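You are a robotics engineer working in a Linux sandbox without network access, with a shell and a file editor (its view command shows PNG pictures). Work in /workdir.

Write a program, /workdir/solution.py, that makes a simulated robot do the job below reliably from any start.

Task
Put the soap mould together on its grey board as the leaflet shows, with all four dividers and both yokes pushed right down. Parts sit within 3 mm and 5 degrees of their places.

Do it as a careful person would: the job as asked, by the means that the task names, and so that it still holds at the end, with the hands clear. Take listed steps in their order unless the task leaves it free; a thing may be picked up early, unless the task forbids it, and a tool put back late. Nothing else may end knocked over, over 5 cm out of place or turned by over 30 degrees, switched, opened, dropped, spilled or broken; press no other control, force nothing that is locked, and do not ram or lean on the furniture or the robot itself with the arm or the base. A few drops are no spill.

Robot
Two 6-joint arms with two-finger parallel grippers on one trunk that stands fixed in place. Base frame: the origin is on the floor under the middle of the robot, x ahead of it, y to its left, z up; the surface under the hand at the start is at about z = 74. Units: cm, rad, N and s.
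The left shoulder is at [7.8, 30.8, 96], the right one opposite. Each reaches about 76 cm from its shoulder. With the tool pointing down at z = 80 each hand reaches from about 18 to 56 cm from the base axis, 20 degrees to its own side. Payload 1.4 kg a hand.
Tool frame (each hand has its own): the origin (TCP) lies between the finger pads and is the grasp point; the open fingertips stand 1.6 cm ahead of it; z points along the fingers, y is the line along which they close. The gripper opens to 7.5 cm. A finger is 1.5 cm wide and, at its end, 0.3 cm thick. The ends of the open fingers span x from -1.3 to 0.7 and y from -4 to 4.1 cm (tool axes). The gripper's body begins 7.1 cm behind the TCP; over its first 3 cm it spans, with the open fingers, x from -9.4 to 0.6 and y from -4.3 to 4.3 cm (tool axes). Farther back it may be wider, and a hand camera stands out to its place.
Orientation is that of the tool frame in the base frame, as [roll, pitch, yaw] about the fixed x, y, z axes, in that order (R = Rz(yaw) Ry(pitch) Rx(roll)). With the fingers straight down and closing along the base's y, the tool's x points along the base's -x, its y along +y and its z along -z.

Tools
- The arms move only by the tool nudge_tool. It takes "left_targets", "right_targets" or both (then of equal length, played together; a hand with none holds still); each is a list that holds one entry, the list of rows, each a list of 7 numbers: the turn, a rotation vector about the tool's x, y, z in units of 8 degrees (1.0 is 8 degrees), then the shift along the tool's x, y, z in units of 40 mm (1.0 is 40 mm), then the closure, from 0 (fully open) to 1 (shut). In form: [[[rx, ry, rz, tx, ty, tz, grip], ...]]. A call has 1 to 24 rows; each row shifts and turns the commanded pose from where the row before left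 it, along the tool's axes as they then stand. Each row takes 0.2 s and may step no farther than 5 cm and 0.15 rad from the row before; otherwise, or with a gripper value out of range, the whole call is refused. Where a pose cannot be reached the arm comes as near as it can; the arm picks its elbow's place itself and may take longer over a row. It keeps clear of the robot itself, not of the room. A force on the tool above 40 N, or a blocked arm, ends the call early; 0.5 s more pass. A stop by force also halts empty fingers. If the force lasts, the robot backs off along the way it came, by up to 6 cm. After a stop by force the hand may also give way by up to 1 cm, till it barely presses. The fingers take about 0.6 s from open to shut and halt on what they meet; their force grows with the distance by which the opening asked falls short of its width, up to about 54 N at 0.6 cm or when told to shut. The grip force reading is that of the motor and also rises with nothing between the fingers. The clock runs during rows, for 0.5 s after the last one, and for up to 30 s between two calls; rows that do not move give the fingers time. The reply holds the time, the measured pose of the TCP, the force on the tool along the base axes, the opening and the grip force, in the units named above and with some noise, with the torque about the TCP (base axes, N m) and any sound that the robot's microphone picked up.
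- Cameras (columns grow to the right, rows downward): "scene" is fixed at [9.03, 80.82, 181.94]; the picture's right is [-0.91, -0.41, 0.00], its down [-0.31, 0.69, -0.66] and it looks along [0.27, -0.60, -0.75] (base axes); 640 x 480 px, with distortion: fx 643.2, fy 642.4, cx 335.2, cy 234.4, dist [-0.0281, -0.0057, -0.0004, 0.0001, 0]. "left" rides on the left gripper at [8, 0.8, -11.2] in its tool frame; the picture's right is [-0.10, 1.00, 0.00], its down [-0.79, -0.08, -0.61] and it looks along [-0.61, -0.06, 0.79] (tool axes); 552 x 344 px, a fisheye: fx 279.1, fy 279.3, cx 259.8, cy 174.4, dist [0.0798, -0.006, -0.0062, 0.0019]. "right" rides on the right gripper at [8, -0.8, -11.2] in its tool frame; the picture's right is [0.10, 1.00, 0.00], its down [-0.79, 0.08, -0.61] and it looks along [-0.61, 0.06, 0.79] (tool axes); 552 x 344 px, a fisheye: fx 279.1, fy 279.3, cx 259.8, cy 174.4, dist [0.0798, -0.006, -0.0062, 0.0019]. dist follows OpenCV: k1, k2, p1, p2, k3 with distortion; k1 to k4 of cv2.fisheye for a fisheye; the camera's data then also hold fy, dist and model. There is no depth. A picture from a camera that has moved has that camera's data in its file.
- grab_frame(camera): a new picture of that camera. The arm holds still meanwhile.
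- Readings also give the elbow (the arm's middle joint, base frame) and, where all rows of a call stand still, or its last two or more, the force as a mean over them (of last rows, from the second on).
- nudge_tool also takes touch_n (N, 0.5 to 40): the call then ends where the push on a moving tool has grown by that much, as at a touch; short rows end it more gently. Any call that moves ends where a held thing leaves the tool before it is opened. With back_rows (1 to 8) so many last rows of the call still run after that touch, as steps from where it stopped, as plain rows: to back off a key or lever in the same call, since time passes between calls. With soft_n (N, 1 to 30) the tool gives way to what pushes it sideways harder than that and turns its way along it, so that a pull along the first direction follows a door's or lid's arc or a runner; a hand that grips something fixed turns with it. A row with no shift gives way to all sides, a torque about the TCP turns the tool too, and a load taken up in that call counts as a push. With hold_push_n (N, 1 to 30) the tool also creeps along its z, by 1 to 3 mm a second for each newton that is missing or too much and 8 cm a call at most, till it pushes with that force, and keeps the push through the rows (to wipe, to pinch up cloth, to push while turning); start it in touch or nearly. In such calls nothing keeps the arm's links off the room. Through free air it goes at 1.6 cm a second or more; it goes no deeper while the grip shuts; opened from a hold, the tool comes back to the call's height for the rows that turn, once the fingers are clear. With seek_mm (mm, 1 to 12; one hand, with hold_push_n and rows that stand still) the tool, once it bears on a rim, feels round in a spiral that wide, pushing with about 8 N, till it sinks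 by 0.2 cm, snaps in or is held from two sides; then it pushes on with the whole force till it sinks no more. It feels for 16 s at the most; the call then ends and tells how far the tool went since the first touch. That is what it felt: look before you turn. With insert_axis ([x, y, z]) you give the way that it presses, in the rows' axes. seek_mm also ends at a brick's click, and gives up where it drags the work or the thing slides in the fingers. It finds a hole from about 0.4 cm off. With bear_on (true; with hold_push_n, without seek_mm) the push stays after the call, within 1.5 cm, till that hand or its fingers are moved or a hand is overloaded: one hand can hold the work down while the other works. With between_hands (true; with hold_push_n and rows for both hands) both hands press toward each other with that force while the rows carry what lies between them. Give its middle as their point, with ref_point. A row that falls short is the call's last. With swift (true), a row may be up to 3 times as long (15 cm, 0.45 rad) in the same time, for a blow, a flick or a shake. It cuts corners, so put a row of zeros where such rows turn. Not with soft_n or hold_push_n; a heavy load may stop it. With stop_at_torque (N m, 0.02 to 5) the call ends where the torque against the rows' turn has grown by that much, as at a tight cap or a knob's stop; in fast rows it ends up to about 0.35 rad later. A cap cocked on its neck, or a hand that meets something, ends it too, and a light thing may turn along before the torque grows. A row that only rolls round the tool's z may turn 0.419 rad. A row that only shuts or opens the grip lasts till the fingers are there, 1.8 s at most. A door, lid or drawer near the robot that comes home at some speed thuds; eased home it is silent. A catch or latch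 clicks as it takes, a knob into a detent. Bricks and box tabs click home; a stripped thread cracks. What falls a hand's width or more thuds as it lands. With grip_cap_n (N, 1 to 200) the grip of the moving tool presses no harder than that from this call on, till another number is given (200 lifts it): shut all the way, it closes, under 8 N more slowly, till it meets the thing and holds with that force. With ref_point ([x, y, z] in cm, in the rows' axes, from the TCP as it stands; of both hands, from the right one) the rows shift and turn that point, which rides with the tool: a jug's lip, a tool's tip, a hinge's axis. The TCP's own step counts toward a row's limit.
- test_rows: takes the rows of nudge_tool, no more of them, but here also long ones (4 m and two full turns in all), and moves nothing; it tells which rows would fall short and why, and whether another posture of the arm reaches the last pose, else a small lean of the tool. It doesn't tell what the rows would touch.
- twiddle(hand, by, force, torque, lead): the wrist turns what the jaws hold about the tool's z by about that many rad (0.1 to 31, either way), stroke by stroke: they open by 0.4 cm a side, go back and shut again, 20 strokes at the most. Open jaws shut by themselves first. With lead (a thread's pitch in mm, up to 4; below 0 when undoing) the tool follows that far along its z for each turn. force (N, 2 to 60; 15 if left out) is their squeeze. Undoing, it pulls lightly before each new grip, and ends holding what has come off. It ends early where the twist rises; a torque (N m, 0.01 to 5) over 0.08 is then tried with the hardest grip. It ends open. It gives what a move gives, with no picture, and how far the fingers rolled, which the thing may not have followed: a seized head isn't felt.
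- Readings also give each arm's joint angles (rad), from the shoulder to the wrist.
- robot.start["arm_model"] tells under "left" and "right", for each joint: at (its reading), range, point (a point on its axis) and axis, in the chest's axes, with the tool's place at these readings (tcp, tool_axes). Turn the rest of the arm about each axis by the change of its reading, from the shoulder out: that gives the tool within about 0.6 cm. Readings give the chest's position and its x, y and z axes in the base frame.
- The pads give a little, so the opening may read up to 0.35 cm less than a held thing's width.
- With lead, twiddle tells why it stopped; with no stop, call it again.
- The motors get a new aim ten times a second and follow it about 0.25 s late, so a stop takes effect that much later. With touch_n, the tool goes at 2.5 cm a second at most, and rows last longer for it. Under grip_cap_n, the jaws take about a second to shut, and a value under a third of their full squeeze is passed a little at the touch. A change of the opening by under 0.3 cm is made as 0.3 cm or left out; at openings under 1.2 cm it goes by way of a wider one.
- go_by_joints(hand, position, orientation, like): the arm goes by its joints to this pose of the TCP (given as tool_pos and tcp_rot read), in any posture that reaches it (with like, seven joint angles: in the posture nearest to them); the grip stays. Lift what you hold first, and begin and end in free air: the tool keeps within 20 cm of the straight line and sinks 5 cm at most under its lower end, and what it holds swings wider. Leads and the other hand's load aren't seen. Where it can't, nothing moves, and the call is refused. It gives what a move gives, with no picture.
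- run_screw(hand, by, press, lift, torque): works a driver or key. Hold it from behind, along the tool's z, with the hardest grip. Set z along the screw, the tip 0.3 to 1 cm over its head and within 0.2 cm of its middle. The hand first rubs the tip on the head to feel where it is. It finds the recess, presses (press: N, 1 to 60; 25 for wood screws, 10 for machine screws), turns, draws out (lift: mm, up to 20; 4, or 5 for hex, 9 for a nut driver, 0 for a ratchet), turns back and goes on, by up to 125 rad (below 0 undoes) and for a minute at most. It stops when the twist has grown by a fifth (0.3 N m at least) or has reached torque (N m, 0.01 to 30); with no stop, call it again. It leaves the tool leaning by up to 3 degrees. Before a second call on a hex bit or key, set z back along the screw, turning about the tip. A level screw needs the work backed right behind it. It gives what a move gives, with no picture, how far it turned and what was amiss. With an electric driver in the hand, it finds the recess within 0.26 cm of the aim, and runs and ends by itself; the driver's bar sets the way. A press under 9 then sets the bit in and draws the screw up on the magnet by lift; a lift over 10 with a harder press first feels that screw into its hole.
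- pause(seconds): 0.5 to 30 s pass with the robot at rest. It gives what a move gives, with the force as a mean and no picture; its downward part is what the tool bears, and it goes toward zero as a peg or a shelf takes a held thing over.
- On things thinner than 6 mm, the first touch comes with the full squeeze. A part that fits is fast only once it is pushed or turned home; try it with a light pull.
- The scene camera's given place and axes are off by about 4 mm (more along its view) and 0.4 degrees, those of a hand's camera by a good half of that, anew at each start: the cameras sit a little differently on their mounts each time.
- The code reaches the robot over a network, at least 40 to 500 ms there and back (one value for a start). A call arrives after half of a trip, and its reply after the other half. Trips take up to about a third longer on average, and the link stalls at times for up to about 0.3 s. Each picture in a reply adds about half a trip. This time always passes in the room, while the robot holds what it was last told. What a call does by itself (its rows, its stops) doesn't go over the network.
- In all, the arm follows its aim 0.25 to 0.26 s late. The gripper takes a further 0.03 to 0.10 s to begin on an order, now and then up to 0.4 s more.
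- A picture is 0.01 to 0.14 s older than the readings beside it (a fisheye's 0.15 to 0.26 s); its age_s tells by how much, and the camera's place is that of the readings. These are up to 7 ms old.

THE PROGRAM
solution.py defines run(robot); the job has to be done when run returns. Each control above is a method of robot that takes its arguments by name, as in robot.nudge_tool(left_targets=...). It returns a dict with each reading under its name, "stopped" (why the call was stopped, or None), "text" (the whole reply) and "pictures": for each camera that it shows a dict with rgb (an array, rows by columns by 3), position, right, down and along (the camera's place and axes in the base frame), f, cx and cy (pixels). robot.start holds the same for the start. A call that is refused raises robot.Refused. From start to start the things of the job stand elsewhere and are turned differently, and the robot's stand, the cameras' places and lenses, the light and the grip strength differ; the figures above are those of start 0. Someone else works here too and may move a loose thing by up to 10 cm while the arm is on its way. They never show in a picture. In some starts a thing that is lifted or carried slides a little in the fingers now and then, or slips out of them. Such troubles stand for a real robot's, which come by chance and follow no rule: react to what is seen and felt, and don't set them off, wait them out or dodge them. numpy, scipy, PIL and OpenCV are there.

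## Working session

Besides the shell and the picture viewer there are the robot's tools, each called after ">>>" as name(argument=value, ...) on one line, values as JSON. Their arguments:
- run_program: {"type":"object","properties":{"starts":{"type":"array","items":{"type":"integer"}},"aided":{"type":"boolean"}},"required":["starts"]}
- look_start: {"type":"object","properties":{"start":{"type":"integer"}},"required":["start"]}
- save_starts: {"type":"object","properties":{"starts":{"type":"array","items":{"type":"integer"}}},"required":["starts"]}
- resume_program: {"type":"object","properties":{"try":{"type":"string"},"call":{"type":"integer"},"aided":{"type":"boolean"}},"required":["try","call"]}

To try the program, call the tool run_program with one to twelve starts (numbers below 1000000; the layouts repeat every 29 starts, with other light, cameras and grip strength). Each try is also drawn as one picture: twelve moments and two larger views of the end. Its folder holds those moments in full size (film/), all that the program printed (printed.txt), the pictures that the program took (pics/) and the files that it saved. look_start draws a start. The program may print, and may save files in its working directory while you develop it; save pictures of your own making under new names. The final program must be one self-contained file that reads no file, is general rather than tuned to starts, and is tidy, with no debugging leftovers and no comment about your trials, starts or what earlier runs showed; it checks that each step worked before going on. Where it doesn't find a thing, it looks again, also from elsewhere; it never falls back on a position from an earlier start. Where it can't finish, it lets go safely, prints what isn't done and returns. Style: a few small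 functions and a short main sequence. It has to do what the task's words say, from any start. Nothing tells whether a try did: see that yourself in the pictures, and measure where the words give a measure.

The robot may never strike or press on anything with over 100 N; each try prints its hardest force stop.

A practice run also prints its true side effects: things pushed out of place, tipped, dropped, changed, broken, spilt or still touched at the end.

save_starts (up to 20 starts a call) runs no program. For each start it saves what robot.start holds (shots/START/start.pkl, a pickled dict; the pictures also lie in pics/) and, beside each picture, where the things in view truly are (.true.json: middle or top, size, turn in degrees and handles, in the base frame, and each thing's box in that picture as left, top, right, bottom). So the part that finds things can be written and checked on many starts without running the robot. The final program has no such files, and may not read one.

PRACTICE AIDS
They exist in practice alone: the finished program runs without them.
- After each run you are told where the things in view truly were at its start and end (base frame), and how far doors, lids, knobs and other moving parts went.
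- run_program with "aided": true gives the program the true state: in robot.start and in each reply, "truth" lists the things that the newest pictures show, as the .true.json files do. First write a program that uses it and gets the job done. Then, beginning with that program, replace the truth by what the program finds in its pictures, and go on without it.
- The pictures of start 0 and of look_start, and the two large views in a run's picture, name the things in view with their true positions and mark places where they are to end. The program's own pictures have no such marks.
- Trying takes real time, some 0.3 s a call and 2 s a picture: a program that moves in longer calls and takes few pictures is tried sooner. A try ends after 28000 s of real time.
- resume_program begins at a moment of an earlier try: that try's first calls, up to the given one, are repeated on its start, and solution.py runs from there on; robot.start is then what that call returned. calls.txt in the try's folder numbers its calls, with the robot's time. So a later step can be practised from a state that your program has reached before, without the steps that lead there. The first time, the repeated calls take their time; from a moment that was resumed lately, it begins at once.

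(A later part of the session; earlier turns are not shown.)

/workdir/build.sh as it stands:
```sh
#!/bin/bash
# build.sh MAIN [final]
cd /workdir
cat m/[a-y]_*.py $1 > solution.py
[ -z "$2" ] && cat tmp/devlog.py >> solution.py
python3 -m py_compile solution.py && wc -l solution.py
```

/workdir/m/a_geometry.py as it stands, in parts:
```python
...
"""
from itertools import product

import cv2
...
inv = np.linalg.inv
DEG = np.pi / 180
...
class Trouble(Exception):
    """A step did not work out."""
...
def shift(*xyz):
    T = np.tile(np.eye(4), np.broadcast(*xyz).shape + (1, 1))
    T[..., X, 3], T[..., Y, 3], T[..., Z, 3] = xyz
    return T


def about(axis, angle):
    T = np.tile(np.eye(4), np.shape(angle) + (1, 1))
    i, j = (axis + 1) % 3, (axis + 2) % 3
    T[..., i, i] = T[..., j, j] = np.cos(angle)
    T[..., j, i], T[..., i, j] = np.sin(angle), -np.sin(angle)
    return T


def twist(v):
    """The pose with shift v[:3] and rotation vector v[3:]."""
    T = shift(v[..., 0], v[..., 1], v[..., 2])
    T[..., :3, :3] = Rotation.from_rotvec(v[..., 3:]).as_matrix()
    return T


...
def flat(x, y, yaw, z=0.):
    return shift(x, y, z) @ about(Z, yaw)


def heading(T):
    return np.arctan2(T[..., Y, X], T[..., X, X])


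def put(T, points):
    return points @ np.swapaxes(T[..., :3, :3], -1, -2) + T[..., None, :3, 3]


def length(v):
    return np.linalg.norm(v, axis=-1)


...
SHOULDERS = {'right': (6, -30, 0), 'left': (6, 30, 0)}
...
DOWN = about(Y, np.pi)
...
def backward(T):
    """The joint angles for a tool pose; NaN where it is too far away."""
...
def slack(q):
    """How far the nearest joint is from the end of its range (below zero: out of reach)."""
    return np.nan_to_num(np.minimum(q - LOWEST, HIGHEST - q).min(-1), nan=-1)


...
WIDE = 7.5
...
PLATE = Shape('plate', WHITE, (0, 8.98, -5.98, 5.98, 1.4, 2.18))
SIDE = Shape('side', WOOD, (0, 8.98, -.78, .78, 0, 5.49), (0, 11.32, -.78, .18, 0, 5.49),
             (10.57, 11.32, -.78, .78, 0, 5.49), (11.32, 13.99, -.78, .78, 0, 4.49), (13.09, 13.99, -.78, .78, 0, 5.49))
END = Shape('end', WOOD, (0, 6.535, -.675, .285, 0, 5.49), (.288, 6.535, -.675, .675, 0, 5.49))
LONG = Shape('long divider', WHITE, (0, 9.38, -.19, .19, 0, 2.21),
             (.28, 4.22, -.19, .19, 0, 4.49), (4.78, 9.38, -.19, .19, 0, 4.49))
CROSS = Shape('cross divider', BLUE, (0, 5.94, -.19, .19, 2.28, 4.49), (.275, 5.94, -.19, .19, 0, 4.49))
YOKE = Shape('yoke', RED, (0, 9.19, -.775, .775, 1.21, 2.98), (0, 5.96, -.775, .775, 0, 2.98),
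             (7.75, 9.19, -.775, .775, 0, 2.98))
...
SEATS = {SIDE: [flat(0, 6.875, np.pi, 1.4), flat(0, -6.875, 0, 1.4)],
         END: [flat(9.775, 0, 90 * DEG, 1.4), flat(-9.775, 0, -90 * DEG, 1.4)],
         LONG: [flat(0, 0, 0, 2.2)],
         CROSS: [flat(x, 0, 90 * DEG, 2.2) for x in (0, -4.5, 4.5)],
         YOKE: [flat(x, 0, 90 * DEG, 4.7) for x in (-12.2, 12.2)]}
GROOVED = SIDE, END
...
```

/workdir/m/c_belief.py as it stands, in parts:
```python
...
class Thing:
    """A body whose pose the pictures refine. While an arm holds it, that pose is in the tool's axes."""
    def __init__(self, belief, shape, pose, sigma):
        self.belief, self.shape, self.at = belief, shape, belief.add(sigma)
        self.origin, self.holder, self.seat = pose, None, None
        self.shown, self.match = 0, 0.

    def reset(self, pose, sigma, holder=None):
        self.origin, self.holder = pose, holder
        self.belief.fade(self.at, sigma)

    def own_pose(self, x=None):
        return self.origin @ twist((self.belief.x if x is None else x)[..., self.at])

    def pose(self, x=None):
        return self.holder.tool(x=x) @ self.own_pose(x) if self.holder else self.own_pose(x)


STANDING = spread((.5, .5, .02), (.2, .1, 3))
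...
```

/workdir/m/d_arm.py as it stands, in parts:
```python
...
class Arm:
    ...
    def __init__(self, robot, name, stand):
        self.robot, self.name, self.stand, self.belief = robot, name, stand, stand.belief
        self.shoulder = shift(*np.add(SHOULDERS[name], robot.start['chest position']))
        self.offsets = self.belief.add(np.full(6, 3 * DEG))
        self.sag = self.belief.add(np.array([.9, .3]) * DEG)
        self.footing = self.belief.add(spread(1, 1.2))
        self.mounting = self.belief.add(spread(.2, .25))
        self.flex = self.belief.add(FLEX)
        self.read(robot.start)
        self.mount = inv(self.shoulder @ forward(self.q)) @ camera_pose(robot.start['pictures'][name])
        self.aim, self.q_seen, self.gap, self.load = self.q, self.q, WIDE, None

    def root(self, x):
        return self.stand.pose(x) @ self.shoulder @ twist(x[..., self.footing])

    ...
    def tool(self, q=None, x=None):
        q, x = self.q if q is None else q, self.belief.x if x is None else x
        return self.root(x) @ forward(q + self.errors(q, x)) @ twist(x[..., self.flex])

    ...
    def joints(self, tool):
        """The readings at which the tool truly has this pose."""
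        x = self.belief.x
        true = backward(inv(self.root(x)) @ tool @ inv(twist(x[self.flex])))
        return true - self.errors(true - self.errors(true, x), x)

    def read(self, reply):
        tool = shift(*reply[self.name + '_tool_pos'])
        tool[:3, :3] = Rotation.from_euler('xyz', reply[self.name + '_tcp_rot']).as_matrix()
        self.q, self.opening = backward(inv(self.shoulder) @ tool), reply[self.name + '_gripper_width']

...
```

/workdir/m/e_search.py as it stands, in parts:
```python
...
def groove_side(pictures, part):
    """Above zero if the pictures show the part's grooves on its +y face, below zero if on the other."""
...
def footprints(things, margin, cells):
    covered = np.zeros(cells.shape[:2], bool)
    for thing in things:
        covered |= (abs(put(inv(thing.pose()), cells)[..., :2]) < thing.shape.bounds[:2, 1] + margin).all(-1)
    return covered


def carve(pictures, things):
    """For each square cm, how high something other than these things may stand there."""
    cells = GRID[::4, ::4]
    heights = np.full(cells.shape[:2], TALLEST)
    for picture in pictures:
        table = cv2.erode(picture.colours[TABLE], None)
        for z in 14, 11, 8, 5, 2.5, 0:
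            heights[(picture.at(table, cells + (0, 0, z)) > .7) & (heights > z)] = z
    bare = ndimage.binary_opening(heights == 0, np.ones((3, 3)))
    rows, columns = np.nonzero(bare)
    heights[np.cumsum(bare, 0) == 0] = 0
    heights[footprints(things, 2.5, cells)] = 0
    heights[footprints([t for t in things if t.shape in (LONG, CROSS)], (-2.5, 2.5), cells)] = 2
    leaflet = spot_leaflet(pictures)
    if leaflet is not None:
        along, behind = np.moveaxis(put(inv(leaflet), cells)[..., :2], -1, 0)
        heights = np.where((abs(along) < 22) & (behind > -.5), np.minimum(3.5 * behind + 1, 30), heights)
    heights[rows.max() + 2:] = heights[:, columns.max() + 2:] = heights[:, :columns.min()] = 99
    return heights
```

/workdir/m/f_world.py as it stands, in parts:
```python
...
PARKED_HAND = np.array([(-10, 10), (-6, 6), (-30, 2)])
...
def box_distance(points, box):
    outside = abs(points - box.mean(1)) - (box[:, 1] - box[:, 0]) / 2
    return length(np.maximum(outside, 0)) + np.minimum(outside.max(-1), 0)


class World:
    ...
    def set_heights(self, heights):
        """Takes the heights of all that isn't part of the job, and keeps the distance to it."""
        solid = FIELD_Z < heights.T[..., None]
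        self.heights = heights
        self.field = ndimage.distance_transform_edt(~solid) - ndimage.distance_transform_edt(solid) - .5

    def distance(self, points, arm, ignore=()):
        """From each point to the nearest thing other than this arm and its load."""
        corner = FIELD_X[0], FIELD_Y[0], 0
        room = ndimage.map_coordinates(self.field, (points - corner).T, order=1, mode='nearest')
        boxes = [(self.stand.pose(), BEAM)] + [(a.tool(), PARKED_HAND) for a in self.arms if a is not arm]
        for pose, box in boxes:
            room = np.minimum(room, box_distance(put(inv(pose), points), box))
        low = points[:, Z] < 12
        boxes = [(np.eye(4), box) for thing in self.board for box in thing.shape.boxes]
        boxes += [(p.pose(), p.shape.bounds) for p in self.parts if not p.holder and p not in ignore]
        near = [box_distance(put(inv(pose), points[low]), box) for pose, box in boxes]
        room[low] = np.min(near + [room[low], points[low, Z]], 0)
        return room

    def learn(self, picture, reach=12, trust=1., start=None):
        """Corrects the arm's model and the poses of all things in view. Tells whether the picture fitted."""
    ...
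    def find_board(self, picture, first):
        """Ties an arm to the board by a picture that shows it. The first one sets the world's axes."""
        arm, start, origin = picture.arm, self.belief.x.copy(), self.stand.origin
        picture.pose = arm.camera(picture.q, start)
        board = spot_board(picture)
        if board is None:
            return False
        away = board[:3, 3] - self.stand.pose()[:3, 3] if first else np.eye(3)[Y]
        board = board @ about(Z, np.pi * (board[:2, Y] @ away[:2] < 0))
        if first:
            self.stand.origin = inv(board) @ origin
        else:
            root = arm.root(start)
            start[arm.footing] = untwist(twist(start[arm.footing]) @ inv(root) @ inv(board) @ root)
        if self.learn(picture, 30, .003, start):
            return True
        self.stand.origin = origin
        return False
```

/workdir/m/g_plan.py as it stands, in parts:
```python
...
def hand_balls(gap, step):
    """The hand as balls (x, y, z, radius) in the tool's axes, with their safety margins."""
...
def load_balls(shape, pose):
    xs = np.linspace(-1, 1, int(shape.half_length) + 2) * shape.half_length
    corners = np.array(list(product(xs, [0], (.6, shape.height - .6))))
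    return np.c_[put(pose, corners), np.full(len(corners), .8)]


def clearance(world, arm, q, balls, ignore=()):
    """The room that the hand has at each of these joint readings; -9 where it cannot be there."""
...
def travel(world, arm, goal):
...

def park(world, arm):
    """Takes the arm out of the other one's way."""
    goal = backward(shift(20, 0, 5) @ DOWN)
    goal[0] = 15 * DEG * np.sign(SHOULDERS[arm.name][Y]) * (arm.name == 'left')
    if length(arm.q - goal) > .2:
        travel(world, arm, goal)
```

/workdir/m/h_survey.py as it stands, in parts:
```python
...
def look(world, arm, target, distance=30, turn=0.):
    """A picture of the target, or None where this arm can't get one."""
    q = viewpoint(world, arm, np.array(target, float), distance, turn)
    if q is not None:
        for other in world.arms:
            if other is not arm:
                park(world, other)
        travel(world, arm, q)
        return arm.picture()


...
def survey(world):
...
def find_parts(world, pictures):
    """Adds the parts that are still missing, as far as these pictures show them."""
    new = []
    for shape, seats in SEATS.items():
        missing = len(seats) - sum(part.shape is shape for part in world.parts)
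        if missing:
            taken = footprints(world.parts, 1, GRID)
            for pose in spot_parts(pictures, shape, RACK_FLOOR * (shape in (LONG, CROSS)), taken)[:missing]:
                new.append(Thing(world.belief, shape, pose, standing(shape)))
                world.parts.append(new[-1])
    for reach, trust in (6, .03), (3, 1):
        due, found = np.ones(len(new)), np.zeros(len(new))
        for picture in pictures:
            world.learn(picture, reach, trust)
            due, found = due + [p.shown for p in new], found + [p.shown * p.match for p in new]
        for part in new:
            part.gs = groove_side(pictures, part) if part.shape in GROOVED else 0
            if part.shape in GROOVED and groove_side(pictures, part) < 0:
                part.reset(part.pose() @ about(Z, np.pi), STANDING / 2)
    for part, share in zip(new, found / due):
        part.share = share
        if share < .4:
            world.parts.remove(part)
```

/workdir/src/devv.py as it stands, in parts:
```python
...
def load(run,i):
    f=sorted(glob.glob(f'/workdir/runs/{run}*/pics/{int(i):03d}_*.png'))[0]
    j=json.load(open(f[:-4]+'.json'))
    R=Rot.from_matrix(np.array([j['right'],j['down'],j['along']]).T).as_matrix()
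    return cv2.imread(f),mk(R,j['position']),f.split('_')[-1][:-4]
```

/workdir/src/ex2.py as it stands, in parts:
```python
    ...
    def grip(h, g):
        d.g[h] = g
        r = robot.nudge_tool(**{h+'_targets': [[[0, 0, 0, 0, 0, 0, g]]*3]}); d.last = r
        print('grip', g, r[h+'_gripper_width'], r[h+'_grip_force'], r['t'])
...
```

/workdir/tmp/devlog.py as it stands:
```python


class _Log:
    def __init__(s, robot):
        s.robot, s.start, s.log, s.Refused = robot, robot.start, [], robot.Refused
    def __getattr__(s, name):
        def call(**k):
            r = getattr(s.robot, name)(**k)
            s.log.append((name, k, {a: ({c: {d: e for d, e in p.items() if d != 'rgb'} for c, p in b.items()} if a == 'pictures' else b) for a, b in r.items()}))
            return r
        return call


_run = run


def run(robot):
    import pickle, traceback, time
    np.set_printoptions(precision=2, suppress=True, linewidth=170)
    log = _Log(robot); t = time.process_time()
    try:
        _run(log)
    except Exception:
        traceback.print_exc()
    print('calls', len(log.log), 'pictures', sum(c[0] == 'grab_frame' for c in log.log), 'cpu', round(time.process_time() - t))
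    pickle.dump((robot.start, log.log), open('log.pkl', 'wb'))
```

```bash
cd /workdir && python3 - <<'E'
import re
def sub(f,a,b,n=1):
    s=open(f).read(); assert a in s,(f,a); open(f,'w').write(s.replace(a,b,n))
sub('m/c_belief.py',"""        return self.origin @ twist((self.belief.x if x is None else x)[..., self.at])
""","""        change = twist((self.belief.x if x is None else x)[..., self.at])
        return change @ self.origin if self.holder else self.origin @ change
""")
sub('m/d_arm.py',"""        self.aim, self.q_seen, self.gap, self.load = self.q, self.q, WIDE, None
""","""        self.rest = backward(about(Z, 15 * DEG * (name == 'left')) @ shift(20, 0, 5) @ DOWN)
        self.aim, self.q_seen, self.gap, self.load, self.tied = self.q, self.q, WIDE, None, False
""")
sub('m/f_world.py',"(a.tool(), PARKED_HAND)","(a.tool(a.rest), PARKED_HAND)")
sub('m/f_world.py',"""        if self.learn(picture, 30, .003, start):
            return True
        self.stand.origin = origin
        return False
""","""        arm.tied = self.learn(picture, 30, .003, start)
        if not arm.tied:
            self.stand.origin = origin
        return arm.tied
""")
sub('m/g_plan.py',"""def park(world, arm):
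    \"\"\"Takes the arm out of the other one's way.\"\"\"
    goal = backward(shift(20, 0, 5) @ DOWN)
    goal[0] = 15 * DEG * np.sign(SHOULDERS[arm.name][Y]) * (arm.name == 'left')
    if length(arm.q - goal) > .2:
        travel(world, arm, goal)
""","""def park(world, *arms):
    for arm in arms:
        if length(arm.q - arm.rest) > .2:
            travel(world, arm, arm.rest)


def call_up(world, arm, goal):
    \"\"\"Takes the other arm out of the way, then sends this one to its goal.\"\"\"
    park(world, *[other for other in world.arms if other is not arm])
    travel(world, arm, goal)
""")
sub('m/h_survey.py',"""        for other in world.arms:
            if other is not arm:
                park(world, other)
        travel(world, arm, q)
""","""        call_up(world, arm, q)
""")
sub('m/h_survey.py',"""            part.gs = groove_side(pictures, part) if part.shape in GROOVED else 0
""","")
sub('m/h_survey.py',"""        part.share = share
""","")
sub('m/h_survey.py',"for reach, trust in (6, .03), (3, 1):","for reach, trust in (12, .01), (6, .03), (3, 1):")
sub('m/e_search.py',"""    heights[footprints(things, 2.5, cells)] = 0
""","""    heights[footprints(things, 2.5, cells)] = 0
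    heights = ndimage.grey_opening(heights, 2)
""")
sub('m/a_geometry.py',"from itertools import product\n","from collections import namedtuple\nfrom itertools import permutations, product\n")
E
cat >> m/h_survey.py <<'E'
def take_stock(world):
    """Finds the board, the parts and what stands in the way."""
    pictures = survey(world)
    for picture in pictures:
        world.learn(picture, 6, .03)
    find_parts(world, pictures)
    world.set_heights(carve(pictures, world.board + world.parts))


E
cat > m/i_choice.py <<'E'
# ---------------------------------------------------------------- choosing what to do next

# How far from its near end the fingers may take a part (best first), how far below its top, and how much wider they open.
HOLDS = {SIDE: ((9, 7.5, 6), 1.3, 2), END: ((4.5, 6, 3), 1.3, 2), LONG: ((5.6, 4.3), 1, 1.6),
         CROSS: ((2.3, 1.6), .8, 1.6), YOKE: ((5.6, 4.6), -.1, .3)}
ENTRY = {SIDE: 1.15, END: 5.5, LONG: 4.7, CROSS: 4.7, YOKE: 2.2}  # height over its seat at which a part meets the rim
RECEIVERS = {SIDE: None, END: SIDE, LONG: END, CROSS: LONG, YOKE: SIDE}
HOVER = 4.5
TIPS = np.array([0, -10, 10, -20, 20]) * DEG
Move = namedtuple('Move', 'cost part arm grasp tip goal seat')


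def grasps(shape):
    """Tool poses in a part's axes, and how awkward each is."""
    spots, depth, _ = HOLDS[shape]
    flip, rank, lean = np.array(list(product((0, 180), range(len(spots)), range(-20, 36, 5)))).T
    poses = (about(Z, flip * DEG) @ shift(np.take(spots, rank) - shape.half_length, 0, shape.height - depth)
             @ about(Y, -lean * DEG) @ DOWN)
    return poses, .4 * rank + (lean / 15)**2


def tipped(grasp, tip):
    """The grasp leant sideways about the TCP; the closing fingers lean the part with it."""
    tcp = shift(*np.moveaxis(grasp[..., :3, 3], -1, 0))
    return tcp @ about(X, tip) @ inv(tcp) @ grasp


def open_gap(shape, tip=0.):
    return 2 * shape.half_width + 2 + 2 * abs(tip)


def strain(world, arm, part, tools, rise, gap):
    """How hard it is for the hand to be at each of these poses and to rise from it; infinite where it can't."""
    q = arm.joints(np.array([tools, shift(0, 0, rise) @ tools]))
    cost = np.where(slack(q) > .04, 3 * np.exp(-slack(q) / .1), np.inf).sum(0)
    fine = np.isfinite(cost)
    room = clearance(world, arm, q[:, fine], hand_balls(gap, .75), [part]).min(0)
    cost[fine] += np.where(room > -.05, 3 * np.exp(-room / .4), np.inf)
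    return cost


def shelves(world, part):
    """Poses in which a part can stand on the plate while the grip is changed."""
    poses = np.array([flat(0, y, yaw * DEG, PLATE.height) for y in (0, -2, 2) for yaw in range(-180, 180, 10)])
    ends = put(poses, load_balls(part.shape, shift(0, 0, 0))[:, :3])
    beside = [box_distance(put(inv(p.pose()), ends), p.shape.bounds) for p in world.parts if p.seat is not None]
    return poses[np.min(beside + [6.1 - abs(ends[..., Y])], (0, 2)) > 1.3]


def moves(world, part, seats):
    """The best first move toward each seat: straight there, or to the plate for a change of grip."""
    shape, arms = part.shape, [arm for arm in world.arms if arm.tied]
    holds, awkward = grasps(shape)

    def strains(poses, rise, gap):
        return np.array([strain(world, arm, part, poses, rise, gap) for arm in arms])

    picks = np.array([strains(part.pose() @ tipped(holds, tip), HOVER, open_gap(shape, tip)) + 8 * abs(tip) for tip in TIPS])
    take, found, stops = picks.min(0) + awkward + part.failed, [], None
    for seat in seats:
        goals = np.array([seat] if shape in GROOVED else [seat, seat @ about(Z, np.pi)])
        place = strains(goals[:, None] @ holds, ENTRY[shape] + 1.5, 2 * shape.half_width + HOLDS[shape][2])
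        cost, direct = take[:, None] + place, True
        if cost.min() > 12 and shape in GROOVED:
            if stops is None:
                stops = shelves(world, part)
                there = strains(stops[:, None] @ holds, HOVER, open_gap(shape))
            detour = take[:, None] + there + (there + awkward + place).min((0, 2))[:, None] + 10
            if detour.size and detour.min() < cost.min():
                cost, goals, direct = detour, stops, False
        a, g, h = np.unravel_index(cost.argmin(), cost.shape)
        found.append(Move(cost.min(), part, arms[a], holds[h], TIPS[picks[:, a, h].argmin()], goals[g],
                          seat if direct else None))
    return found


def next_move(world, shape):
    """The move toward the first free seat, with the loose parts shared out among the free seats in the easiest way."""
    seats = [s for s in SEATS[shape] if not any(p.seat is s for p in world.parts)]
    table = [moves(world, p, seats) for p in world.parts if p.shape is shape and p.seat is None]
    shares = [[table[i][j] for j, i in enumerate(order)] for order in permutations(range(len(table)))]
    best = min(shares, key=lambda share: sum(min(m.cost, 99) for m in share) + .01 * min(share[0].cost, 99))
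    if not best or np.isinf(best[0].cost):
        raise Trouble(f'no way to bring a {shape.name} to its place')
    return best[0]


E
sed -i 's/self.shown, self.match = 0, 0\./self.shown, self.match, self.failed = 0, 0., 0./' m/c_belief.py
cat > tmp/t10.py <<'E'
exec(open('/workdir/tmp/lib.py').read())
SH={s.name:s for s in SEATS}
def load_world(s):
    x,P,origin,H,parts=pickle.load(open(f'/workdir/tmp/world{s}.pkl','rb'))
    class R: start=pickle.load(open(f'/workdir/shots/{s}/start.pkl','rb'))
    w=World(R); n=len(w.belief.x); w.belief.x=x[:n].copy(); w.stand.origin=origin; w.set_heights(ndimage.grey_opening(H,2))
    for nm,T in parts: w.parts.append(Thing(w.belief,SH[nm],T,STANDING))
    for a in w.arms: a.tied=not(s in(6,23) and a.name=='left'); a.q=a.rest
    return w
def describe(m):
    g=m.grasp; lean=np.arcsin(abs(g[X,Z]))*np.sign(g[X,Z]*-g[X,X])/DEG
    return '%s%s a%.1f l%d%s c%.0f%s'%(m.part.shape.name[0],m.arm.name[0].upper(),m.part.shape.half_length-abs(g[X,3]),round(lean),' t%d'%round(m.tip/DEG) if m.tip else '',m.cost,'*' if m.seat is None else '')
if __name__=='__main__':
  for s in map(int,sys.argv[1:]):
    w=load_world(s); o=[]; t=time.time()
    for shape in SEATS:
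        for k in range(8):
            if all(p.seat is not None for p in w.parts if p.shape is shape): break
            try: m=next_move(w,shape)
            except Trouble as e: o.append(str(e)); break
            o.append(describe(m)); m.part.reset(m.goal,STANDING); m.part.seat=m.seat
    print(s,' | '.join(o),round(time.time()-t,1))
E
python3 tmp/t10.py 0 2 6 11 13 15 18 23 24 25 26 28
```

```text
0 no way to bring a side to its place | eR a4.5 l10 c1 | eR a6.0 l30 c5 | lR a5.6 l15 c2 | cR a2.3 l10 c1 | cR a2.3 l15 c1 | cR a2.3 l10 c1 | yL a5.6 l5 c2 | yR a5.6 l5 c2 2.0
2 sL a6.0 l15 c2 | sL a9.0 l0 c0 | eR a4.5 l0 c0 | eR a4.5 l20 c2 | lR a5.6 l5 c1 | cR a2.3 l5 c1 | cR a2.3 l10 c1 | cR a2.3 l5 c1 | yL a5.6 l0 c1 | yR a5.6 l0 c2 3.1
6 sR a9.0 l10 c3 | sR a9.0 l0 c0 | eR a4.5 l0 t-20 c3 | eR a6.0 l-5 t-20 c7 | lR a5.6 l0 c0 | cR a2.3 l5 c0 | cR a2.3 l5 c0 | cR a2.3 l0 c1 | yR a5.6 l25 t20 c8 | yR a5.6 l0 c1 2.5
11 sR a9.0 l15 c2 | sL a9.0 l-5 c0 | eR a6.0 l-10 c1 | eR a4.5 l5 c1 | lR a5.6 l0 c0 | cR a2.3 l5 c0 | cR a2.3 l5 c0 | cR a2.3 l5 c0 | yL a5.6 l0 c1 | yR a5.6 l-5 t10 c5 2.0
13 sL a9.0 l15 c17* | sR a6.0 l20 c3 | sL a9.0 l5 c0 | eR a6.0 l0 c3 | eR a4.5 l20 c2 | lR a5.6 l5 c1 | cR a2.3 l5 c1 | cR a2.3 l10 c1 | cR a2.3 l5 c1 | yL a5.6 l5 c2 | yR a5.6 l0 c1 2.8
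15 sR a9.0 l5 t-10 c4 | sL a9.0 l5 c1 | eR a4.5 l0 c0 | eR a6.0 l10 c2 | lR a5.6 l0 c0 | cR a2.3 l5 c0 | cR a2.3 l5 c1 | cR a2.3 l5 c1 | yL a5.6 l5 c2 | yR a5.6 l0 c1 1.6
18 sL a7.5 l25 c4 | sL a9.0 l0 c1 | eR a4.5 l0 c0 | eR a4.5 l15 c4 | lR a5.6 l5 c1 | cR a2.3 l5 c1 | cR a2.3 l5 c1 | cR a2.3 l5 c1 | yL a5.6 l0 c2 | yR a5.6 l0 c1 2.4
23 sR a9.0 l5 c0 | sR a9.0 l0 c0 | eR a6.0 l-10 t-20 c5 | eR a4.5 l-5 c1 | lR a5.6 l0 c0 | cR a2.3 l5 c0 | cR a2.3 l5 c1 | cR a2.3 l5 c1 | yR a4.6 l30 c6 | yR a5.6 l0 c2 2.4
24 sL a9.0 l15 c14* | sR a7.5 l20 c3 | sL a9.0 l5 c0 | eR a6.0 l0 c1 | eR a4.5 l20 c2 | lR a5.6 l5 c1 | cR a2.3 l5 c1 | cR a2.3 l10 c1 | cR a2.3 l5 c1 | yL a5.6 l15 t20 c6 | yR a5.6 l0 c1 2.4
25 sL a6.0 l20 c5 | sL a9.0 l0 c0 | eR a4.5 l0 c0 | no way to bring a end to its place | lR a5.6 l0 c0 | cR a2.3 l5 c1 | cR a2.3 l5 c1 | cR a2.3 l5 c1 | yL a5.6 l0 c0 | yR a5.6 l0 c3 3.3
26 sL a9.0 l0 c1 | sR a9.0 l0 c1 | eR a4.5 l0 c1 | eR a4.5 l5 t10 c2 | lR a5.6 l0 c0 | cR a2.3 l5 c0 | cR a2.3 l5 c1 | cR a2.3 l5 c0 | yL a5.6 l0 c1 | yR a5.6 l-5 c2 2.4
28 sL a6.0 l10 c2 | sL a9.0 l0 c0 | eR a4.5 l5 c0 | eR a6.0 l25 c5 | lR a5.6 l5 c1 | cR a2.3 l5 c1 | cR a2.3 l10 c1 | cR a2.3 l5 c1 | yL a5.6 l0 c1 | yR a5.6 l0 c1 2.2
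```

```bash
cd /workdir && cat > tmp/t11.py <<'E'
import sys; a=sys.argv; sys.argv=a[:1]
exec(open('/workdir/tmp/t10.py').read())
def show(w,shape,seat):
  for part in w.parts:
    if part.shape is shape and part.seat is None:
        holds,awk=grasps(shape); print(part.pose()[:2,3],round(heading(part.pose())/DEG))
        for arm in w.arms:
            for nm,T,rise in ('pick',part.pose(),HOVER),('place',seat,ENTRY[shape]+1.5):
                q=arm.joints(np.array([T@holds,shift(0,0,rise)@T@holds])); sl=slack(q).min(0); room=clearance(w,arm,q,hand_balls(open_gap(shape),.75),[part]).min(0)
                for f in 0,1:
                    k=slice(f*36+24,f*36+36)
                    if sl[k].max()>-.2: print('  ',arm.name,nm,f,sl[k],room[k].round(1))
w=load_world(0); show(w,SIDE,SEATS[SIDE][0]); print([a.root(w.belief.x)[:3,3] for a in w.arms])
w=load_world(25)
for k in range(3):
    m=next_move(w,SIDE if k<2 else END); m.part.reset(m.goal,STANDING); m.part.seat=m.seat
show(w,END,SEATS[END][1]); print([a.root(w.belief.x)[:3,3] for a in w.arms])
E
python3 tmp/t11.py
```

```text
[-29.37  13.14] -82
   left pick 1 [-1.   -1.   -1.   -1.   -1.   -1.    0.39  0.59  0.77  0.93  1.09  1.16] [-9.  -9.  -9.  -9.  -9.  -9.   2.4  2.4  2.4  2.4  2.4  2.4]
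[-19.31  -4.34] -88
   right pick 1 [-1.   -1.   -1.   -1.   -1.   -1.   -1.   -1.    0.24  0.43  0.57  0.7 ] [-9.  -9.  -9.  -9.  -9.  -9.  -9.  -9.   2.4  2.4  2.4  2.4]
   left pick 1 [0.16 0.28 0.39 0.51 0.62 0.73 0.83 0.91 0.82 0.73 0.64 0.57] [2.3 2.4 2.4 2.4 2.5 2.4 2.4 2.4 2.4 2.4 2.4 2.4]
[array([ 22.75, -46.5 ,  20.66]), array([-36.75, -44.52,  21.49])]
[ 0.65 11.11] -171
   right place 1 [-1.   -1.   -1.   -1.   -1.    0.18  0.34  0.48  0.6   0.72  0.83  0.95] [-9.  -9.  -9.  -9.  -9.   1.7  1.6  1.5  1.4  1.2  1.   0.7]
   left pick 1 [-1.   -1.   -1.   -1.   -1.   -1.   -1.   -1.   -1.   -1.   -1.    0.02] [-9.  -9.  -9.  -9.  -9.  -9.  -9.  -9.  -9.  -9.  -9.  -0.8]
   left place 1 [-1.   -1.   -0.05  0.14  0.28  0.41  0.53  0.65  0.76  0.87  0.98  1.  ] [-9.  -9.  -9.   1.7  1.7  1.7  1.6  1.5  1.4  1.2  1.   0.7]
[array([ 22.83, -38.97,  21.25]), array([-36.93, -38.19,  21.31])]
```

```bash
cd /workdir && cat > tmp/x2.py <<'E'
def run(robot):
    import pickle
    w = World(robot)
    take_stock(w)
    pickle.dump((w.belief.x, w.belief.P, w.stand.origin, w.heights, [(p.shape.name, p.pose()) for p in w.parts], [a.tied for a in w.arms]), open('world.pkl', 'wb'))
    print(len(w.parts))
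E
./build.sh tmp/x2.py
```

```text
1024 solution.py
```

>>> run_program(starts=[1,3,4,5,7,8,9,10,12], aided=true)

```text
start 1: the program ran to its end; ended at 74 s after 43 calls; force stops 0; side effects: none; picture: runs/011_start1/film.png
truly, at the start (base frame, cm): mould side middle [46.1, 13.1, 76.8], turned 6.0 degrees; mould end middle [41.0, -40.5, 76.7], turned 84.0 degrees; yoke middle [43.2, 18.3, 75.5], turned -89.0 degrees; mould side middle [62.1, 25.0, 76.8], turned 6.0 degrees; mould end middle [35.3, -26.7, 76.7], turned 152.0 degrees; yoke middle [35.5, 0.3, 75.5], turned -16.0 degrees; long divider middle [57.0, -28.3, 76.9], turned 0.0 degrees; cross divider middle [57.0, -32.1, 76.9], turned -90.0 degrees; cross divider middle [57.0, -35.9, 76.9], turned -90.0 degrees; cross divider middle [57.0, -39.7, 76.9], turned -90.0 degrees; red coupling middle [35.7, 43.9, 74.9], turned 180.0 degrees; yellow coupling middle [40.7, 43.9, 74.9], turned 180.0 degrees; green coupling middle [45.7, 43.9, 74.9], turned 180.0 degrees; blue coupling middle [50.3, 43.9, 74.9], turned -180.0 degrees; scent can middle [63.7, 38.0, 83.0], turned -90.0 degrees; colour can middle [63.7, 51.0, 83.0], turned -90.0 degrees
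truly, at the end (base frame, cm): mould side middle [46.1, 13.1, 76.8], turned 6.0 degrees; mould end middle [41.0, -40.5, 76.7], turned 84.0 degrees; yoke middle [43.2, 18.3, 75.5], turned -89.0 degrees; mould side middle [62.1, 25.0, 76.8], turned 6.0 degrees; mould end middle [35.3, -26.7, 76.7], turned 152.0 degrees; yoke middle [35.5, 0.3, 75.5], turned -16.0 degrees; long divider middle [57.0, -28.3, 76.9], turned 0.0 degrees; cross divider middle [57.0, -32.1, 76.9], turned -90.0 degrees; cross divider middle [57.0, -35.9, 76.9], turned -90.0 degrees; cross divider middle [57.0, -39.7, 76.9], turned -90.0 degrees; scent can middle [63.7, 38.0, 83.0], turned -90.0 degrees; leaflet middle [72.7, -3.5, 88.7], turned -91.0 degrees; blue coupling middle [50.3, 43.9, 74.9], turned -180.0 degrees; green coupling middle [45.7, 43.9, 74.9], turned 180.0 degrees; yellow coupling middle [40.7, 43.9, 74.9], turned 180.0 degrees; red coupling middle [35.7, 43.9, 74.9], turned 180.0 degrees
10
calls 43 pictures 14 cpu 28

start 3: the program ran to its end; ended at 60 s after 40 calls; force stops 0; side effects: none; picture: runs/011_start3/film.png
truly, at the start (base frame, cm): mould side middle [37.7, 14.3, 76.8], turned -2.0 degrees; mould end middle [24.0, -38.6, 76.7], turned -159.0 degrees; yoke middle [44.7, 32.0, 75.5], turned 176.0 degrees; mould side middle [40.5, 18.5, 76.8], turned 180.0 degrees; mould end middle [34.2, -34.9, 76.7], turned -11.0 degrees; yoke middle [27.2, -14.7, 75.5], turned 7.0 degrees; long divider middle [47.0, -28.3, 76.9], turned 0.0 degrees; cross divider middle [47.0, -32.1, 76.9], turned -90.0 degrees; cross divider middle [47.0, -35.9, 76.9], turned -90.0 degrees; cross divider middle [47.0, -39.7, 76.9], turned -90.0 degrees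; leaflet middle [62.6, -5.0, 88.7], turned -90.0 degrees; red coupling middle [25.7, 43.9, 74.9], turned 180.0 degrees; yellow coupling middle [30.7, 43.9, 74.9], turned 180.0 degrees; scent can middle [53.7, 38.0, 83.0], turned -90.0 degrees; green coupling middle [35.7, 43.9, 74.9], turned 180.0 degrees
truly, at the end (base frame, cm): mould side middle [37.7, 14.3, 76.8], turned -2.0 degrees; mould end middle [24.0, -38.6, 76.7], turned -159.0 degrees; yoke middle [44.7, 32.0, 75.5], turned 176.0 degrees; mould side middle [40.5, 18.5, 76.8], turned 180.0 degrees; mould end middle [34.2, -34.9, 76.7], turned -11.0 degrees; yoke middle [27.2, -14.7, 75.5], turned 7.0 degrees; long divider middle [47.0, -28.3, 76.9], turned 0.0 degrees; cross divider middle [47.0, -32.1, 76.9], turned -90.0 degrees; cross divider middle [47.0, -35.9, 76.9], turned -90.0 degrees; cross divider middle [47.0, -39.7, 76.9], turned -90.0 degrees; leaflet middle [62.6, -5.0, 88.7], turned -90.0 degrees; scent can middle [53.7, 38.0, 83.0], turned -90.0 degrees; blue coupling middle [40.3, 43.9, 74.9], turned -180.0 degrees; green coupling middle [35.7, 43.9, 74.9], turned 180.0 degrees; yellow coupling middle [30.7, 43.9, 74.9], turned 180.0 degrees; red coupling middle [25.7, 43.9, 74.9], turned 180.0 degrees
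10
calls 40 pictures 13 cpu 27

start 4: the program ran to its end; ended at 58 s after 40 calls; force stops 0; side effects: none; picture: runs/011_start4/film.png
truly, at the start (base frame, cm): mould side middle [46.2, 12.8, 76.8], turned -2.0 degrees; mould end middle [60.3, -46.2, 76.7], turned -98.0 degrees; yoke middle [42.1, 30.1, 75.5], turned -47.0 degrees; mould side middle [48.2, 18.1, 76.8], turned 176.0 degrees; mould end middle [37.4, -38.0, 76.7], turned 8.0 degrees; yoke middle [35.4, -0.8, 75.5], turned 9.0 degrees; long divider middle [57.0, -28.3, 76.9], turned 0.0 degrees; cross divider middle [57.0, -32.1, 76.9], turned -90.0 degrees; cross divider middle [57.0, -35.9, 76.9], turned -90.0 degrees; cross divider middle [57.0, -39.7, 76.9], turned -90.0 degrees; red coupling middle [35.7, 43.9, 74.9], turned 180.0 degrees; leaflet middle [72.7, -3.5, 88.7], turned -90.0 degrees
truly, at the end (base frame, cm): mould side middle [46.2, 12.8, 76.8], turned -2.0 degrees; mould end middle [60.3, -46.2, 76.7], turned -98.0 degrees; yoke middle [42.1, 30.1, 75.5], turned -47.0 degrees; mould side middle [48.2, 18.1, 76.8], turned 176.0 degrees; mould end middle [37.4, -38.0, 76.7], turned 8.0 degrees; yoke middle [35.4, -0.8, 75.5], turned 9.0 degrees; long divider middle [57.0, -28.3, 76.9], turned 0.0 degrees; cross divider middle [57.0, -32.1, 76.9], turned -90.0 degrees; cross divider middle [57.0, -35.9, 76.9], turned -90.0 degrees; cross divider middle [57.0, -39.7, 76.9], turned -90.0 degrees; scent can middle [63.7, 38.0, 83.0], turned -90.0 degrees; leaflet middle [72.7, -3.5, 88.7], turned -90.0 degrees; blue coupling middle [50.3, 43.9, 74.9], turned -180.0 degrees; green coupling middle [45.7, 43.9, 74.9], turned 180.0 degrees; yellow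 coupling middle [40.7, 43.9, 74.9], turned 180.0 degrees; red coupling middle [35.7, 43.9, 74.9], turned 180.0 degrees
10
calls 40 pictures 13 cpu 27

start 5: the program ran to its end; ended at 59 s after 40 calls; force stops 0; side effects: none; picture: runs/011_start5/film.png
truly, at the start (base frame, cm): mould side middle [45.3, 13.2, 76.8], turned 8.0 degrees; mould end middle [43.2, -28.8, 76.7], turned 171.0 degrees; yoke middle [48.2, 25.8, 75.5], turned -86.0 degrees; mould side middle [50.5, 18.5, 76.8], turned 180.0 degrees; mould end middle [35.1, -32.9, 76.7], turned -177.0 degrees; yoke middle [35.3, -14.9, 75.5], turned -152.0 degrees; long divider middle [57.0, -28.3, 76.9], turned 0.0 degrees; cross divider middle [57.0, -32.1, 76.9], turned -90.0 degrees; cross divider middle [57.0, -35.9, 76.9], turned -90.0 degrees; cross divider middle [57.0, -39.7, 76.9], turned -90.0 degrees; red coupling middle [35.7, 43.9, 74.9], turned 180.0 degrees; yellow coupling middle [40.7, 43.9, 74.9], turned 180.0 degrees; green coupling middle [45.7, 43.9, 74.9], turned 180.0 degrees; blue coupling middle [50.3, 43.9, 74.9], turned -180.0 degrees; scent can middle [63.7, 38.0, 83.0], turned -90.0 degrees; colour can middle [63.7, 51.0, 83.0], turned -90.0 degrees
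truly, at the end (base frame, cm): mould side middle [45.3, 13.2, 76.8], turned 8.0 degrees; mould end middle [43.2, -28.8, 76.7], turned 171.0 degrees; yoke middle [48.2, 25.8, 75.5], turned -86.0 degrees; mould side middle [50.5, 18.5, 76.8], turned 180.0 degrees; mould end middle [35.1, -32.9, 76.7], turned -177.0 degrees; yoke middle [35.3, -14.9, 75.5], turned -152.0 degrees; long divider middle [57.0, -28.3, 76.9], turned 0.0 degrees; cross divider middle [57.0, -32.1, 76.9], turned -90.0 degrees; cross divider middle [57.0, -35.9, 76.9], turned -90.0 degrees; cross divider middle [57.0, -39.7, 76.9], turned -90.0 degrees; scent can middle [63.7, 38.0, 83.0], turned -90.0 degrees; blue coupling middle [50.3, 43.9, 74.9], turned -180.0 degrees; green coupling middle [45.7, 43.9, 74.9], turned 180.0 degrees; yellow coupling middle [40.7, 43.9, 74.9], turned 180.0 degrees; leaflet middle [72.6, -5.0, 88.7], turned -90.0 degrees; red coupling middle [35.7, 43.9, 74.9], turned 180.0 degrees
10
calls 40 pictures 13 cpu 27

start 7: the program ran to its end; ended at 68 s after 40 calls; force stops 0; side effects: none; picture: runs/011_start7/film.png
truly, at the start (base frame, cm): mould side middle [43.5, 16.5, 76.8], turned 10.0 degrees; mould end middle [35.3, -31.9, 76.7], turned -3.0 degrees; yoke middle [41.5, 38.7, 75.5], turned -95.0 degrees; mould side middle [52.5, 29.7, 76.8], turned 8.0 degrees; mould end middle [41.8, -35.0, 76.7], turned 1.0 degrees; yoke middle [30.6, -12.6, 75.5], turned -21.0 degrees; long divider middle [52.0, -23.3, 76.9], turned 0.0 degrees; cross divider middle [52.0, -27.1, 76.9], turned -90.0 degrees; cross divider middle [52.0, -30.9, 76.9], turned -90.0 degrees; cross divider middle [52.0, -34.7, 76.9], turned -90.0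 degrees; red coupling middle [30.7, 48.9, 74.9], turned 180.0 degrees; yellow coupling middle [35.7, 48.9, 74.9], turned 180.0 degrees; green coupling middle [40.7, 48.9, 74.9], turned 180.0 degrees; blue coupling middle [45.3, 48.9, 74.9], turned -180.0 degrees; scent can middle [58.7, 43.0, 83.0], turned -90.0 degrees; colour can middle [58.7, 56.0, 83.0], turned -90.0 degrees
truly, at the end (base frame, cm): mould side middle [43.5, 16.5, 76.8], turned 10.0 degrees; mould end middle [35.3, -31.9, 76.7], turned -3.0 degrees; yoke middle [41.5, 38.7, 75.5], turned -95.0 degrees; mould side middle [52.5, 29.7, 76.8], turned 8.0 degrees; mould end middle [41.8, -35.0, 76.7], turned 1.0 degrees; yoke middle [30.6, -12.6, 75.5], turned -21.0 degrees; long divider middle [52.0, -23.3, 76.9], turned 0.0 degrees; cross divider middle [52.0, -27.1, 76.9], turned -90.0 degrees; cross divider middle [52.0, -30.9, 76.9], turned -90.0 degrees; cross divider middle [52.0, -34.7, 76.9], turned -90.0 degrees; scent can middle [58.7, 43.0, 83.0], turned -90.0 degrees; leaflet middle [67.6, 0.0, 88.7], turned -90.0 degrees; blue coupling middle [45.3, 48.9, 74.9], turned -180.0 degrees; green coupling middle [40.7, 48.9, 74.9], turned 180.0 degrees; yellow coupling middle [35.7, 48.9, 74.9], turned 180.0 degrees; red coupling middle [30.7, 48.9, 74.9], turned 180.0 degrees
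10
calls 40 pictures 13 cpu 27

start 8: the program ran to its end; ended at 59 s after 40 calls; force stops 0; side effects: none; picture: runs/011_start8/film.png
truly, at the start (base frame, cm): mould side middle [41.3, 17.6, 76.8], turned 0.0 degrees; mould end middle [30.0, -25.8, 76.7], turned -152.0 degrees; yoke middle [36.9, 30.8, 75.5], turned 101.0 degrees; mould side middle [47.1, 23.7, 76.8], turned -180.0 degrees; mould end middle [42.8, -31.8, 76.7], turned 9.0 degrees; yoke middle [32.3, 1.6, 75.5], turned 174.0 degrees; long divider middle [52.0, -23.3, 76.9], turned 0.0 degrees; cross divider middle [52.0, -27.1, 76.9], turned -90.0 degrees; cross divider middle [52.0, -30.9, 76.9], turned -90.0 degrees; cross divider middle [52.0, -34.7, 76.9], turned -90.0 degrees; leaflet middle [67.6, 0.0, 88.7], turned -90.0 degrees
truly, at the end (base frame, cm): mould side middle [41.3, 17.6, 76.8], turned 0.0 degrees; mould end middle [30.0, -25.8, 76.7], turned -152.0 degrees; yoke middle [36.9, 30.8, 75.5], turned 101.0 degrees; mould side middle [47.1, 23.7, 76.8], turned -180.0 degrees; mould end middle [42.8, -31.8, 76.7], turned 9.0 degrees; yoke middle [32.3, 1.6, 75.5], turned 174.0 degrees; long divider middle [52.0, -23.3, 76.9], turned 0.0 degrees; cross divider middle [52.0, -27.1, 76.9], turned -90.0 degrees; cross divider middle [52.0, -30.9, 76.9], turned -90.0 degrees; cross divider middle [52.0, -34.7, 76.9], turned -90.0 degrees; scent can middle [58.7, 43.0, 83.0], turned -90.0 degrees; leaflet middle [67.6, 0.0, 88.7], turned -90.0 degrees; blue coupling middle [45.3, 48.9, 74.9], turned -180.0 degrees; green coupling middle [40.7, 48.9, 74.9], turned 180.0 degrees; yellow coupling middle [35.7, 48.9, 74.9], turned 180.0 degrees;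 red coupling middle [30.7, 48.9, 74.9], turned 180.0 degrees
10
calls 40 pictures 13 cpu 27

start 9: the program ran to its end; ended at 68 s after 40 calls; force stops 0; side effects: none; picture: runs/011_start9/film.png
truly, at the start (base frame, cm): mould side middle [43.6, 18.1, 76.8], turned -4.0 degrees; mould end middle [34.1, -27.5, 76.7], turned 151.0 degrees; yoke middle [37.9, 32.5, 75.5], turned 89.0 degrees; mould side middle [44.4, 22.6, 76.8], turned 180.0 degrees; mould end middle [56.2, -40.5, 76.7], turned 87.0 degrees; yoke middle [30.7, -1.1, 75.5], turned 14.0 degrees; long divider middle [52.0, -23.3, 76.9], turned 0.0 degrees; cross divider middle [52.0, -27.1, 76.9], turned -90.0 degrees; cross divider middle [52.0, -30.9, 76.9], turned -90.0 degrees; cross divider middle [52.0, -34.7, 76.9], turned -90.0 degrees; leaflet middle [67.7, 0.4, 88.7], turned -89.0 degrees
truly, at the end (base frame, cm): mould side middle [43.6, 18.1, 76.8], turned -4.0 degrees; mould end middle [34.1, -27.5, 76.7], turned 151.0 degrees; yoke middle [37.9, 32.5, 75.5], turned 89.0 degrees; mould side middle [44.4, 22.6, 76.8], turned 180.0 degrees; mould end middle [56.2, -40.5, 76.7], turned 87.0 degrees; yoke middle [30.7, -1.1, 75.5], turned 14.0 degrees; long divider middle [52.0, -23.3, 76.9], turned 0.0 degrees; cross divider middle [52.0, -27.1, 76.9], turned -90.0 degrees; cross divider middle [52.0, -30.9, 76.9], turned -90.0 degrees; cross divider middle [52.0, -34.7, 76.9], turned -90.0 degrees; scent can middle [58.7, 43.0, 83.0], turned -90.0 degrees; leaflet middle [67.7, 0.4, 88.7], turned -89.0 degrees; blue coupling middle [45.3, 48.9, 74.9], turned -180.0 degrees; green coupling middle [40.7, 48.9, 74.9], turned 180.0 degrees; yellow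 coupling middle [35.7, 48.9, 74.9], turned 180.0 degrees; red coupling middle [30.7, 48.9, 74.9], turned 180.0 degrees
10
calls 40 pictures 13 cpu 27

start 10: the program ran to its end; ended at 62 s after 40 calls; force stops 0; side effects: none; picture: runs/011_start10/film.png
truly, at the start (base frame, cm): mould side middle [40.6, 19.9, 76.8], turned 1.0 degrees; mould end middle [32.6, -35.6, 76.7], turned 4.0 degrees; yoke middle [43.6, 31.3, 75.5], turned -94.0 degrees; mould side middle [45.4, 24.3, 76.8], turned -179.0 degrees; mould end middle [56.0, -40.0, 76.7], turned -117.0 degrees; yoke middle [30.9, 4.3, 75.5], turned -163.0 degrees; long divider middle [52.0, -23.3, 76.9], turned 0.0 degrees; cross divider middle [52.0, -27.1, 76.9], turned -90.0 degrees; cross divider middle [52.0, -30.9, 76.9], turned -90.0 degrees; cross divider middle [52.0, -34.7, 76.9], turned -90.0 degrees; leaflet middle [67.6, 0.0, 88.7], turned -90.0 degrees; red coupling middle [30.7, 48.9, 74.9], turned 180.0 degrees; yellow coupling middle [35.7, 48.9, 74.9], turned 180.0 degrees
truly, at the end (base frame, cm): mould side middle [40.6, 19.9, 76.8], turned 1.0 degrees; mould end middle [32.6, -35.6, 76.7], turned 4.0 degrees; yoke middle [43.6, 31.3, 75.5], turned -94.0 degrees; mould side middle [45.4, 24.3, 76.8], turned -179.0 degrees; mould end middle [56.0, -40.0, 76.7], turned -117.0 degrees; yoke middle [30.9, 4.3, 75.5], turned -163.0 degrees; long divider middle [52.0, -23.3, 76.9], turned 0.0 degrees; cross divider middle [52.0, -27.1, 76.9], turned -90.0 degrees; cross divider middle [52.0, -30.9, 76.9], turned -90.0 degrees; cross divider middle [52.0, -34.7, 76.9], turned -90.0 degrees; scent can middle [58.7, 43.0, 83.0], turned -90.0 degrees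; leaflet middle [67.6, 0.0, 88.7], turned -90.0 degrees; blue coupling middle [45.3, 48.9, 74.9], turned -180.0 degrees; green coupling middle [40.7, 48.9, 74.9], turned 180.0 degrees; yellow coupling middle [35.7, 48.9, 74.9], turned 180.0 degrees; red coupling middle [30.7, 48.9, 74.9], turned 180.0 degrees
10
calls 40 pictures 13 cpu 27

start 12: the program ran to its end; ended at 73 s after 40 calls; force stops 0; side effects: none; picture: runs/011_start12/film.png
truly, at the start (base frame, cm): mould side middle [45.5, 16.6, 76.8], turned -2.0 degrees; mould end middle [37.7, -34.9, 76.7], turned 75.0 degrees; yoke middle [45.6, 35.5, 75.5], turned -12.0 degrees; mould side middle [43.3, 21.9, 76.8], turned -174.0 degrees; mould end middle [34.0, -40.8, 76.7], turned -86.0 degrees; yoke middle [30.8, 3.3, 75.5], turned -165.0 degrees; long divider middle [52.0, -23.3, 76.9], turned 0.0 degrees; cross divider middle [52.0, -27.1, 76.9], turned -90.0 degrees; cross divider middle [52.0, -30.9, 76.9], turned -90.0 degrees; cross divider middle [52.0, -34.7, 76.9], turned -90.0 degrees; leaflet middle [67.6, 0.0, 88.7], turned -90.0 degrees
truly, at the end (base frame, cm): mould side middle [45.5, 16.6, 76.8], turned -2.0 degrees; mould end middle [37.7, -34.9, 76.7], turned 75.0 degrees; yoke middle [45.6, 35.5, 75.5], turned -12.0 degrees; mould side middle [43.3, 21.9, 76.8], turned -174.0 degrees; mould end middle [34.0, -40.8, 76.7], turned -86.0 degrees; yoke middle [30.8, 3.3, 75.5], turned -165.0 degrees; long divider middle [52.0, -23.3, 76.9], turned 0.0 degrees; cross divider middle [52.0, -27.1, 76.9], turned -90.0 degrees; cross divider middle [52.0, -30.9, 76.9], turned -90.0 degrees; cross divider middle [52.0, -34.7, 76.9], turned -90.0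 degrees; scent can middle [58.7, 43.0, 83.0], turned -90.0 degrees; leaflet middle [67.6, 0.0, 88.7], turned -90.0 degrees; blue coupling middle [45.3, 48.9, 74.9], turned -180.0 degrees; green coupling middle [40.7, 48.9, 74.9], turned 180.0 degrees; yellow coupling middle [35.7, 48.9, 74.9], turned 180.0 degrees; red coupling middle [30.7, 48.9, 74.9], turned 180.0 degrees
10
calls 40 pictures 13 cpu 28
```

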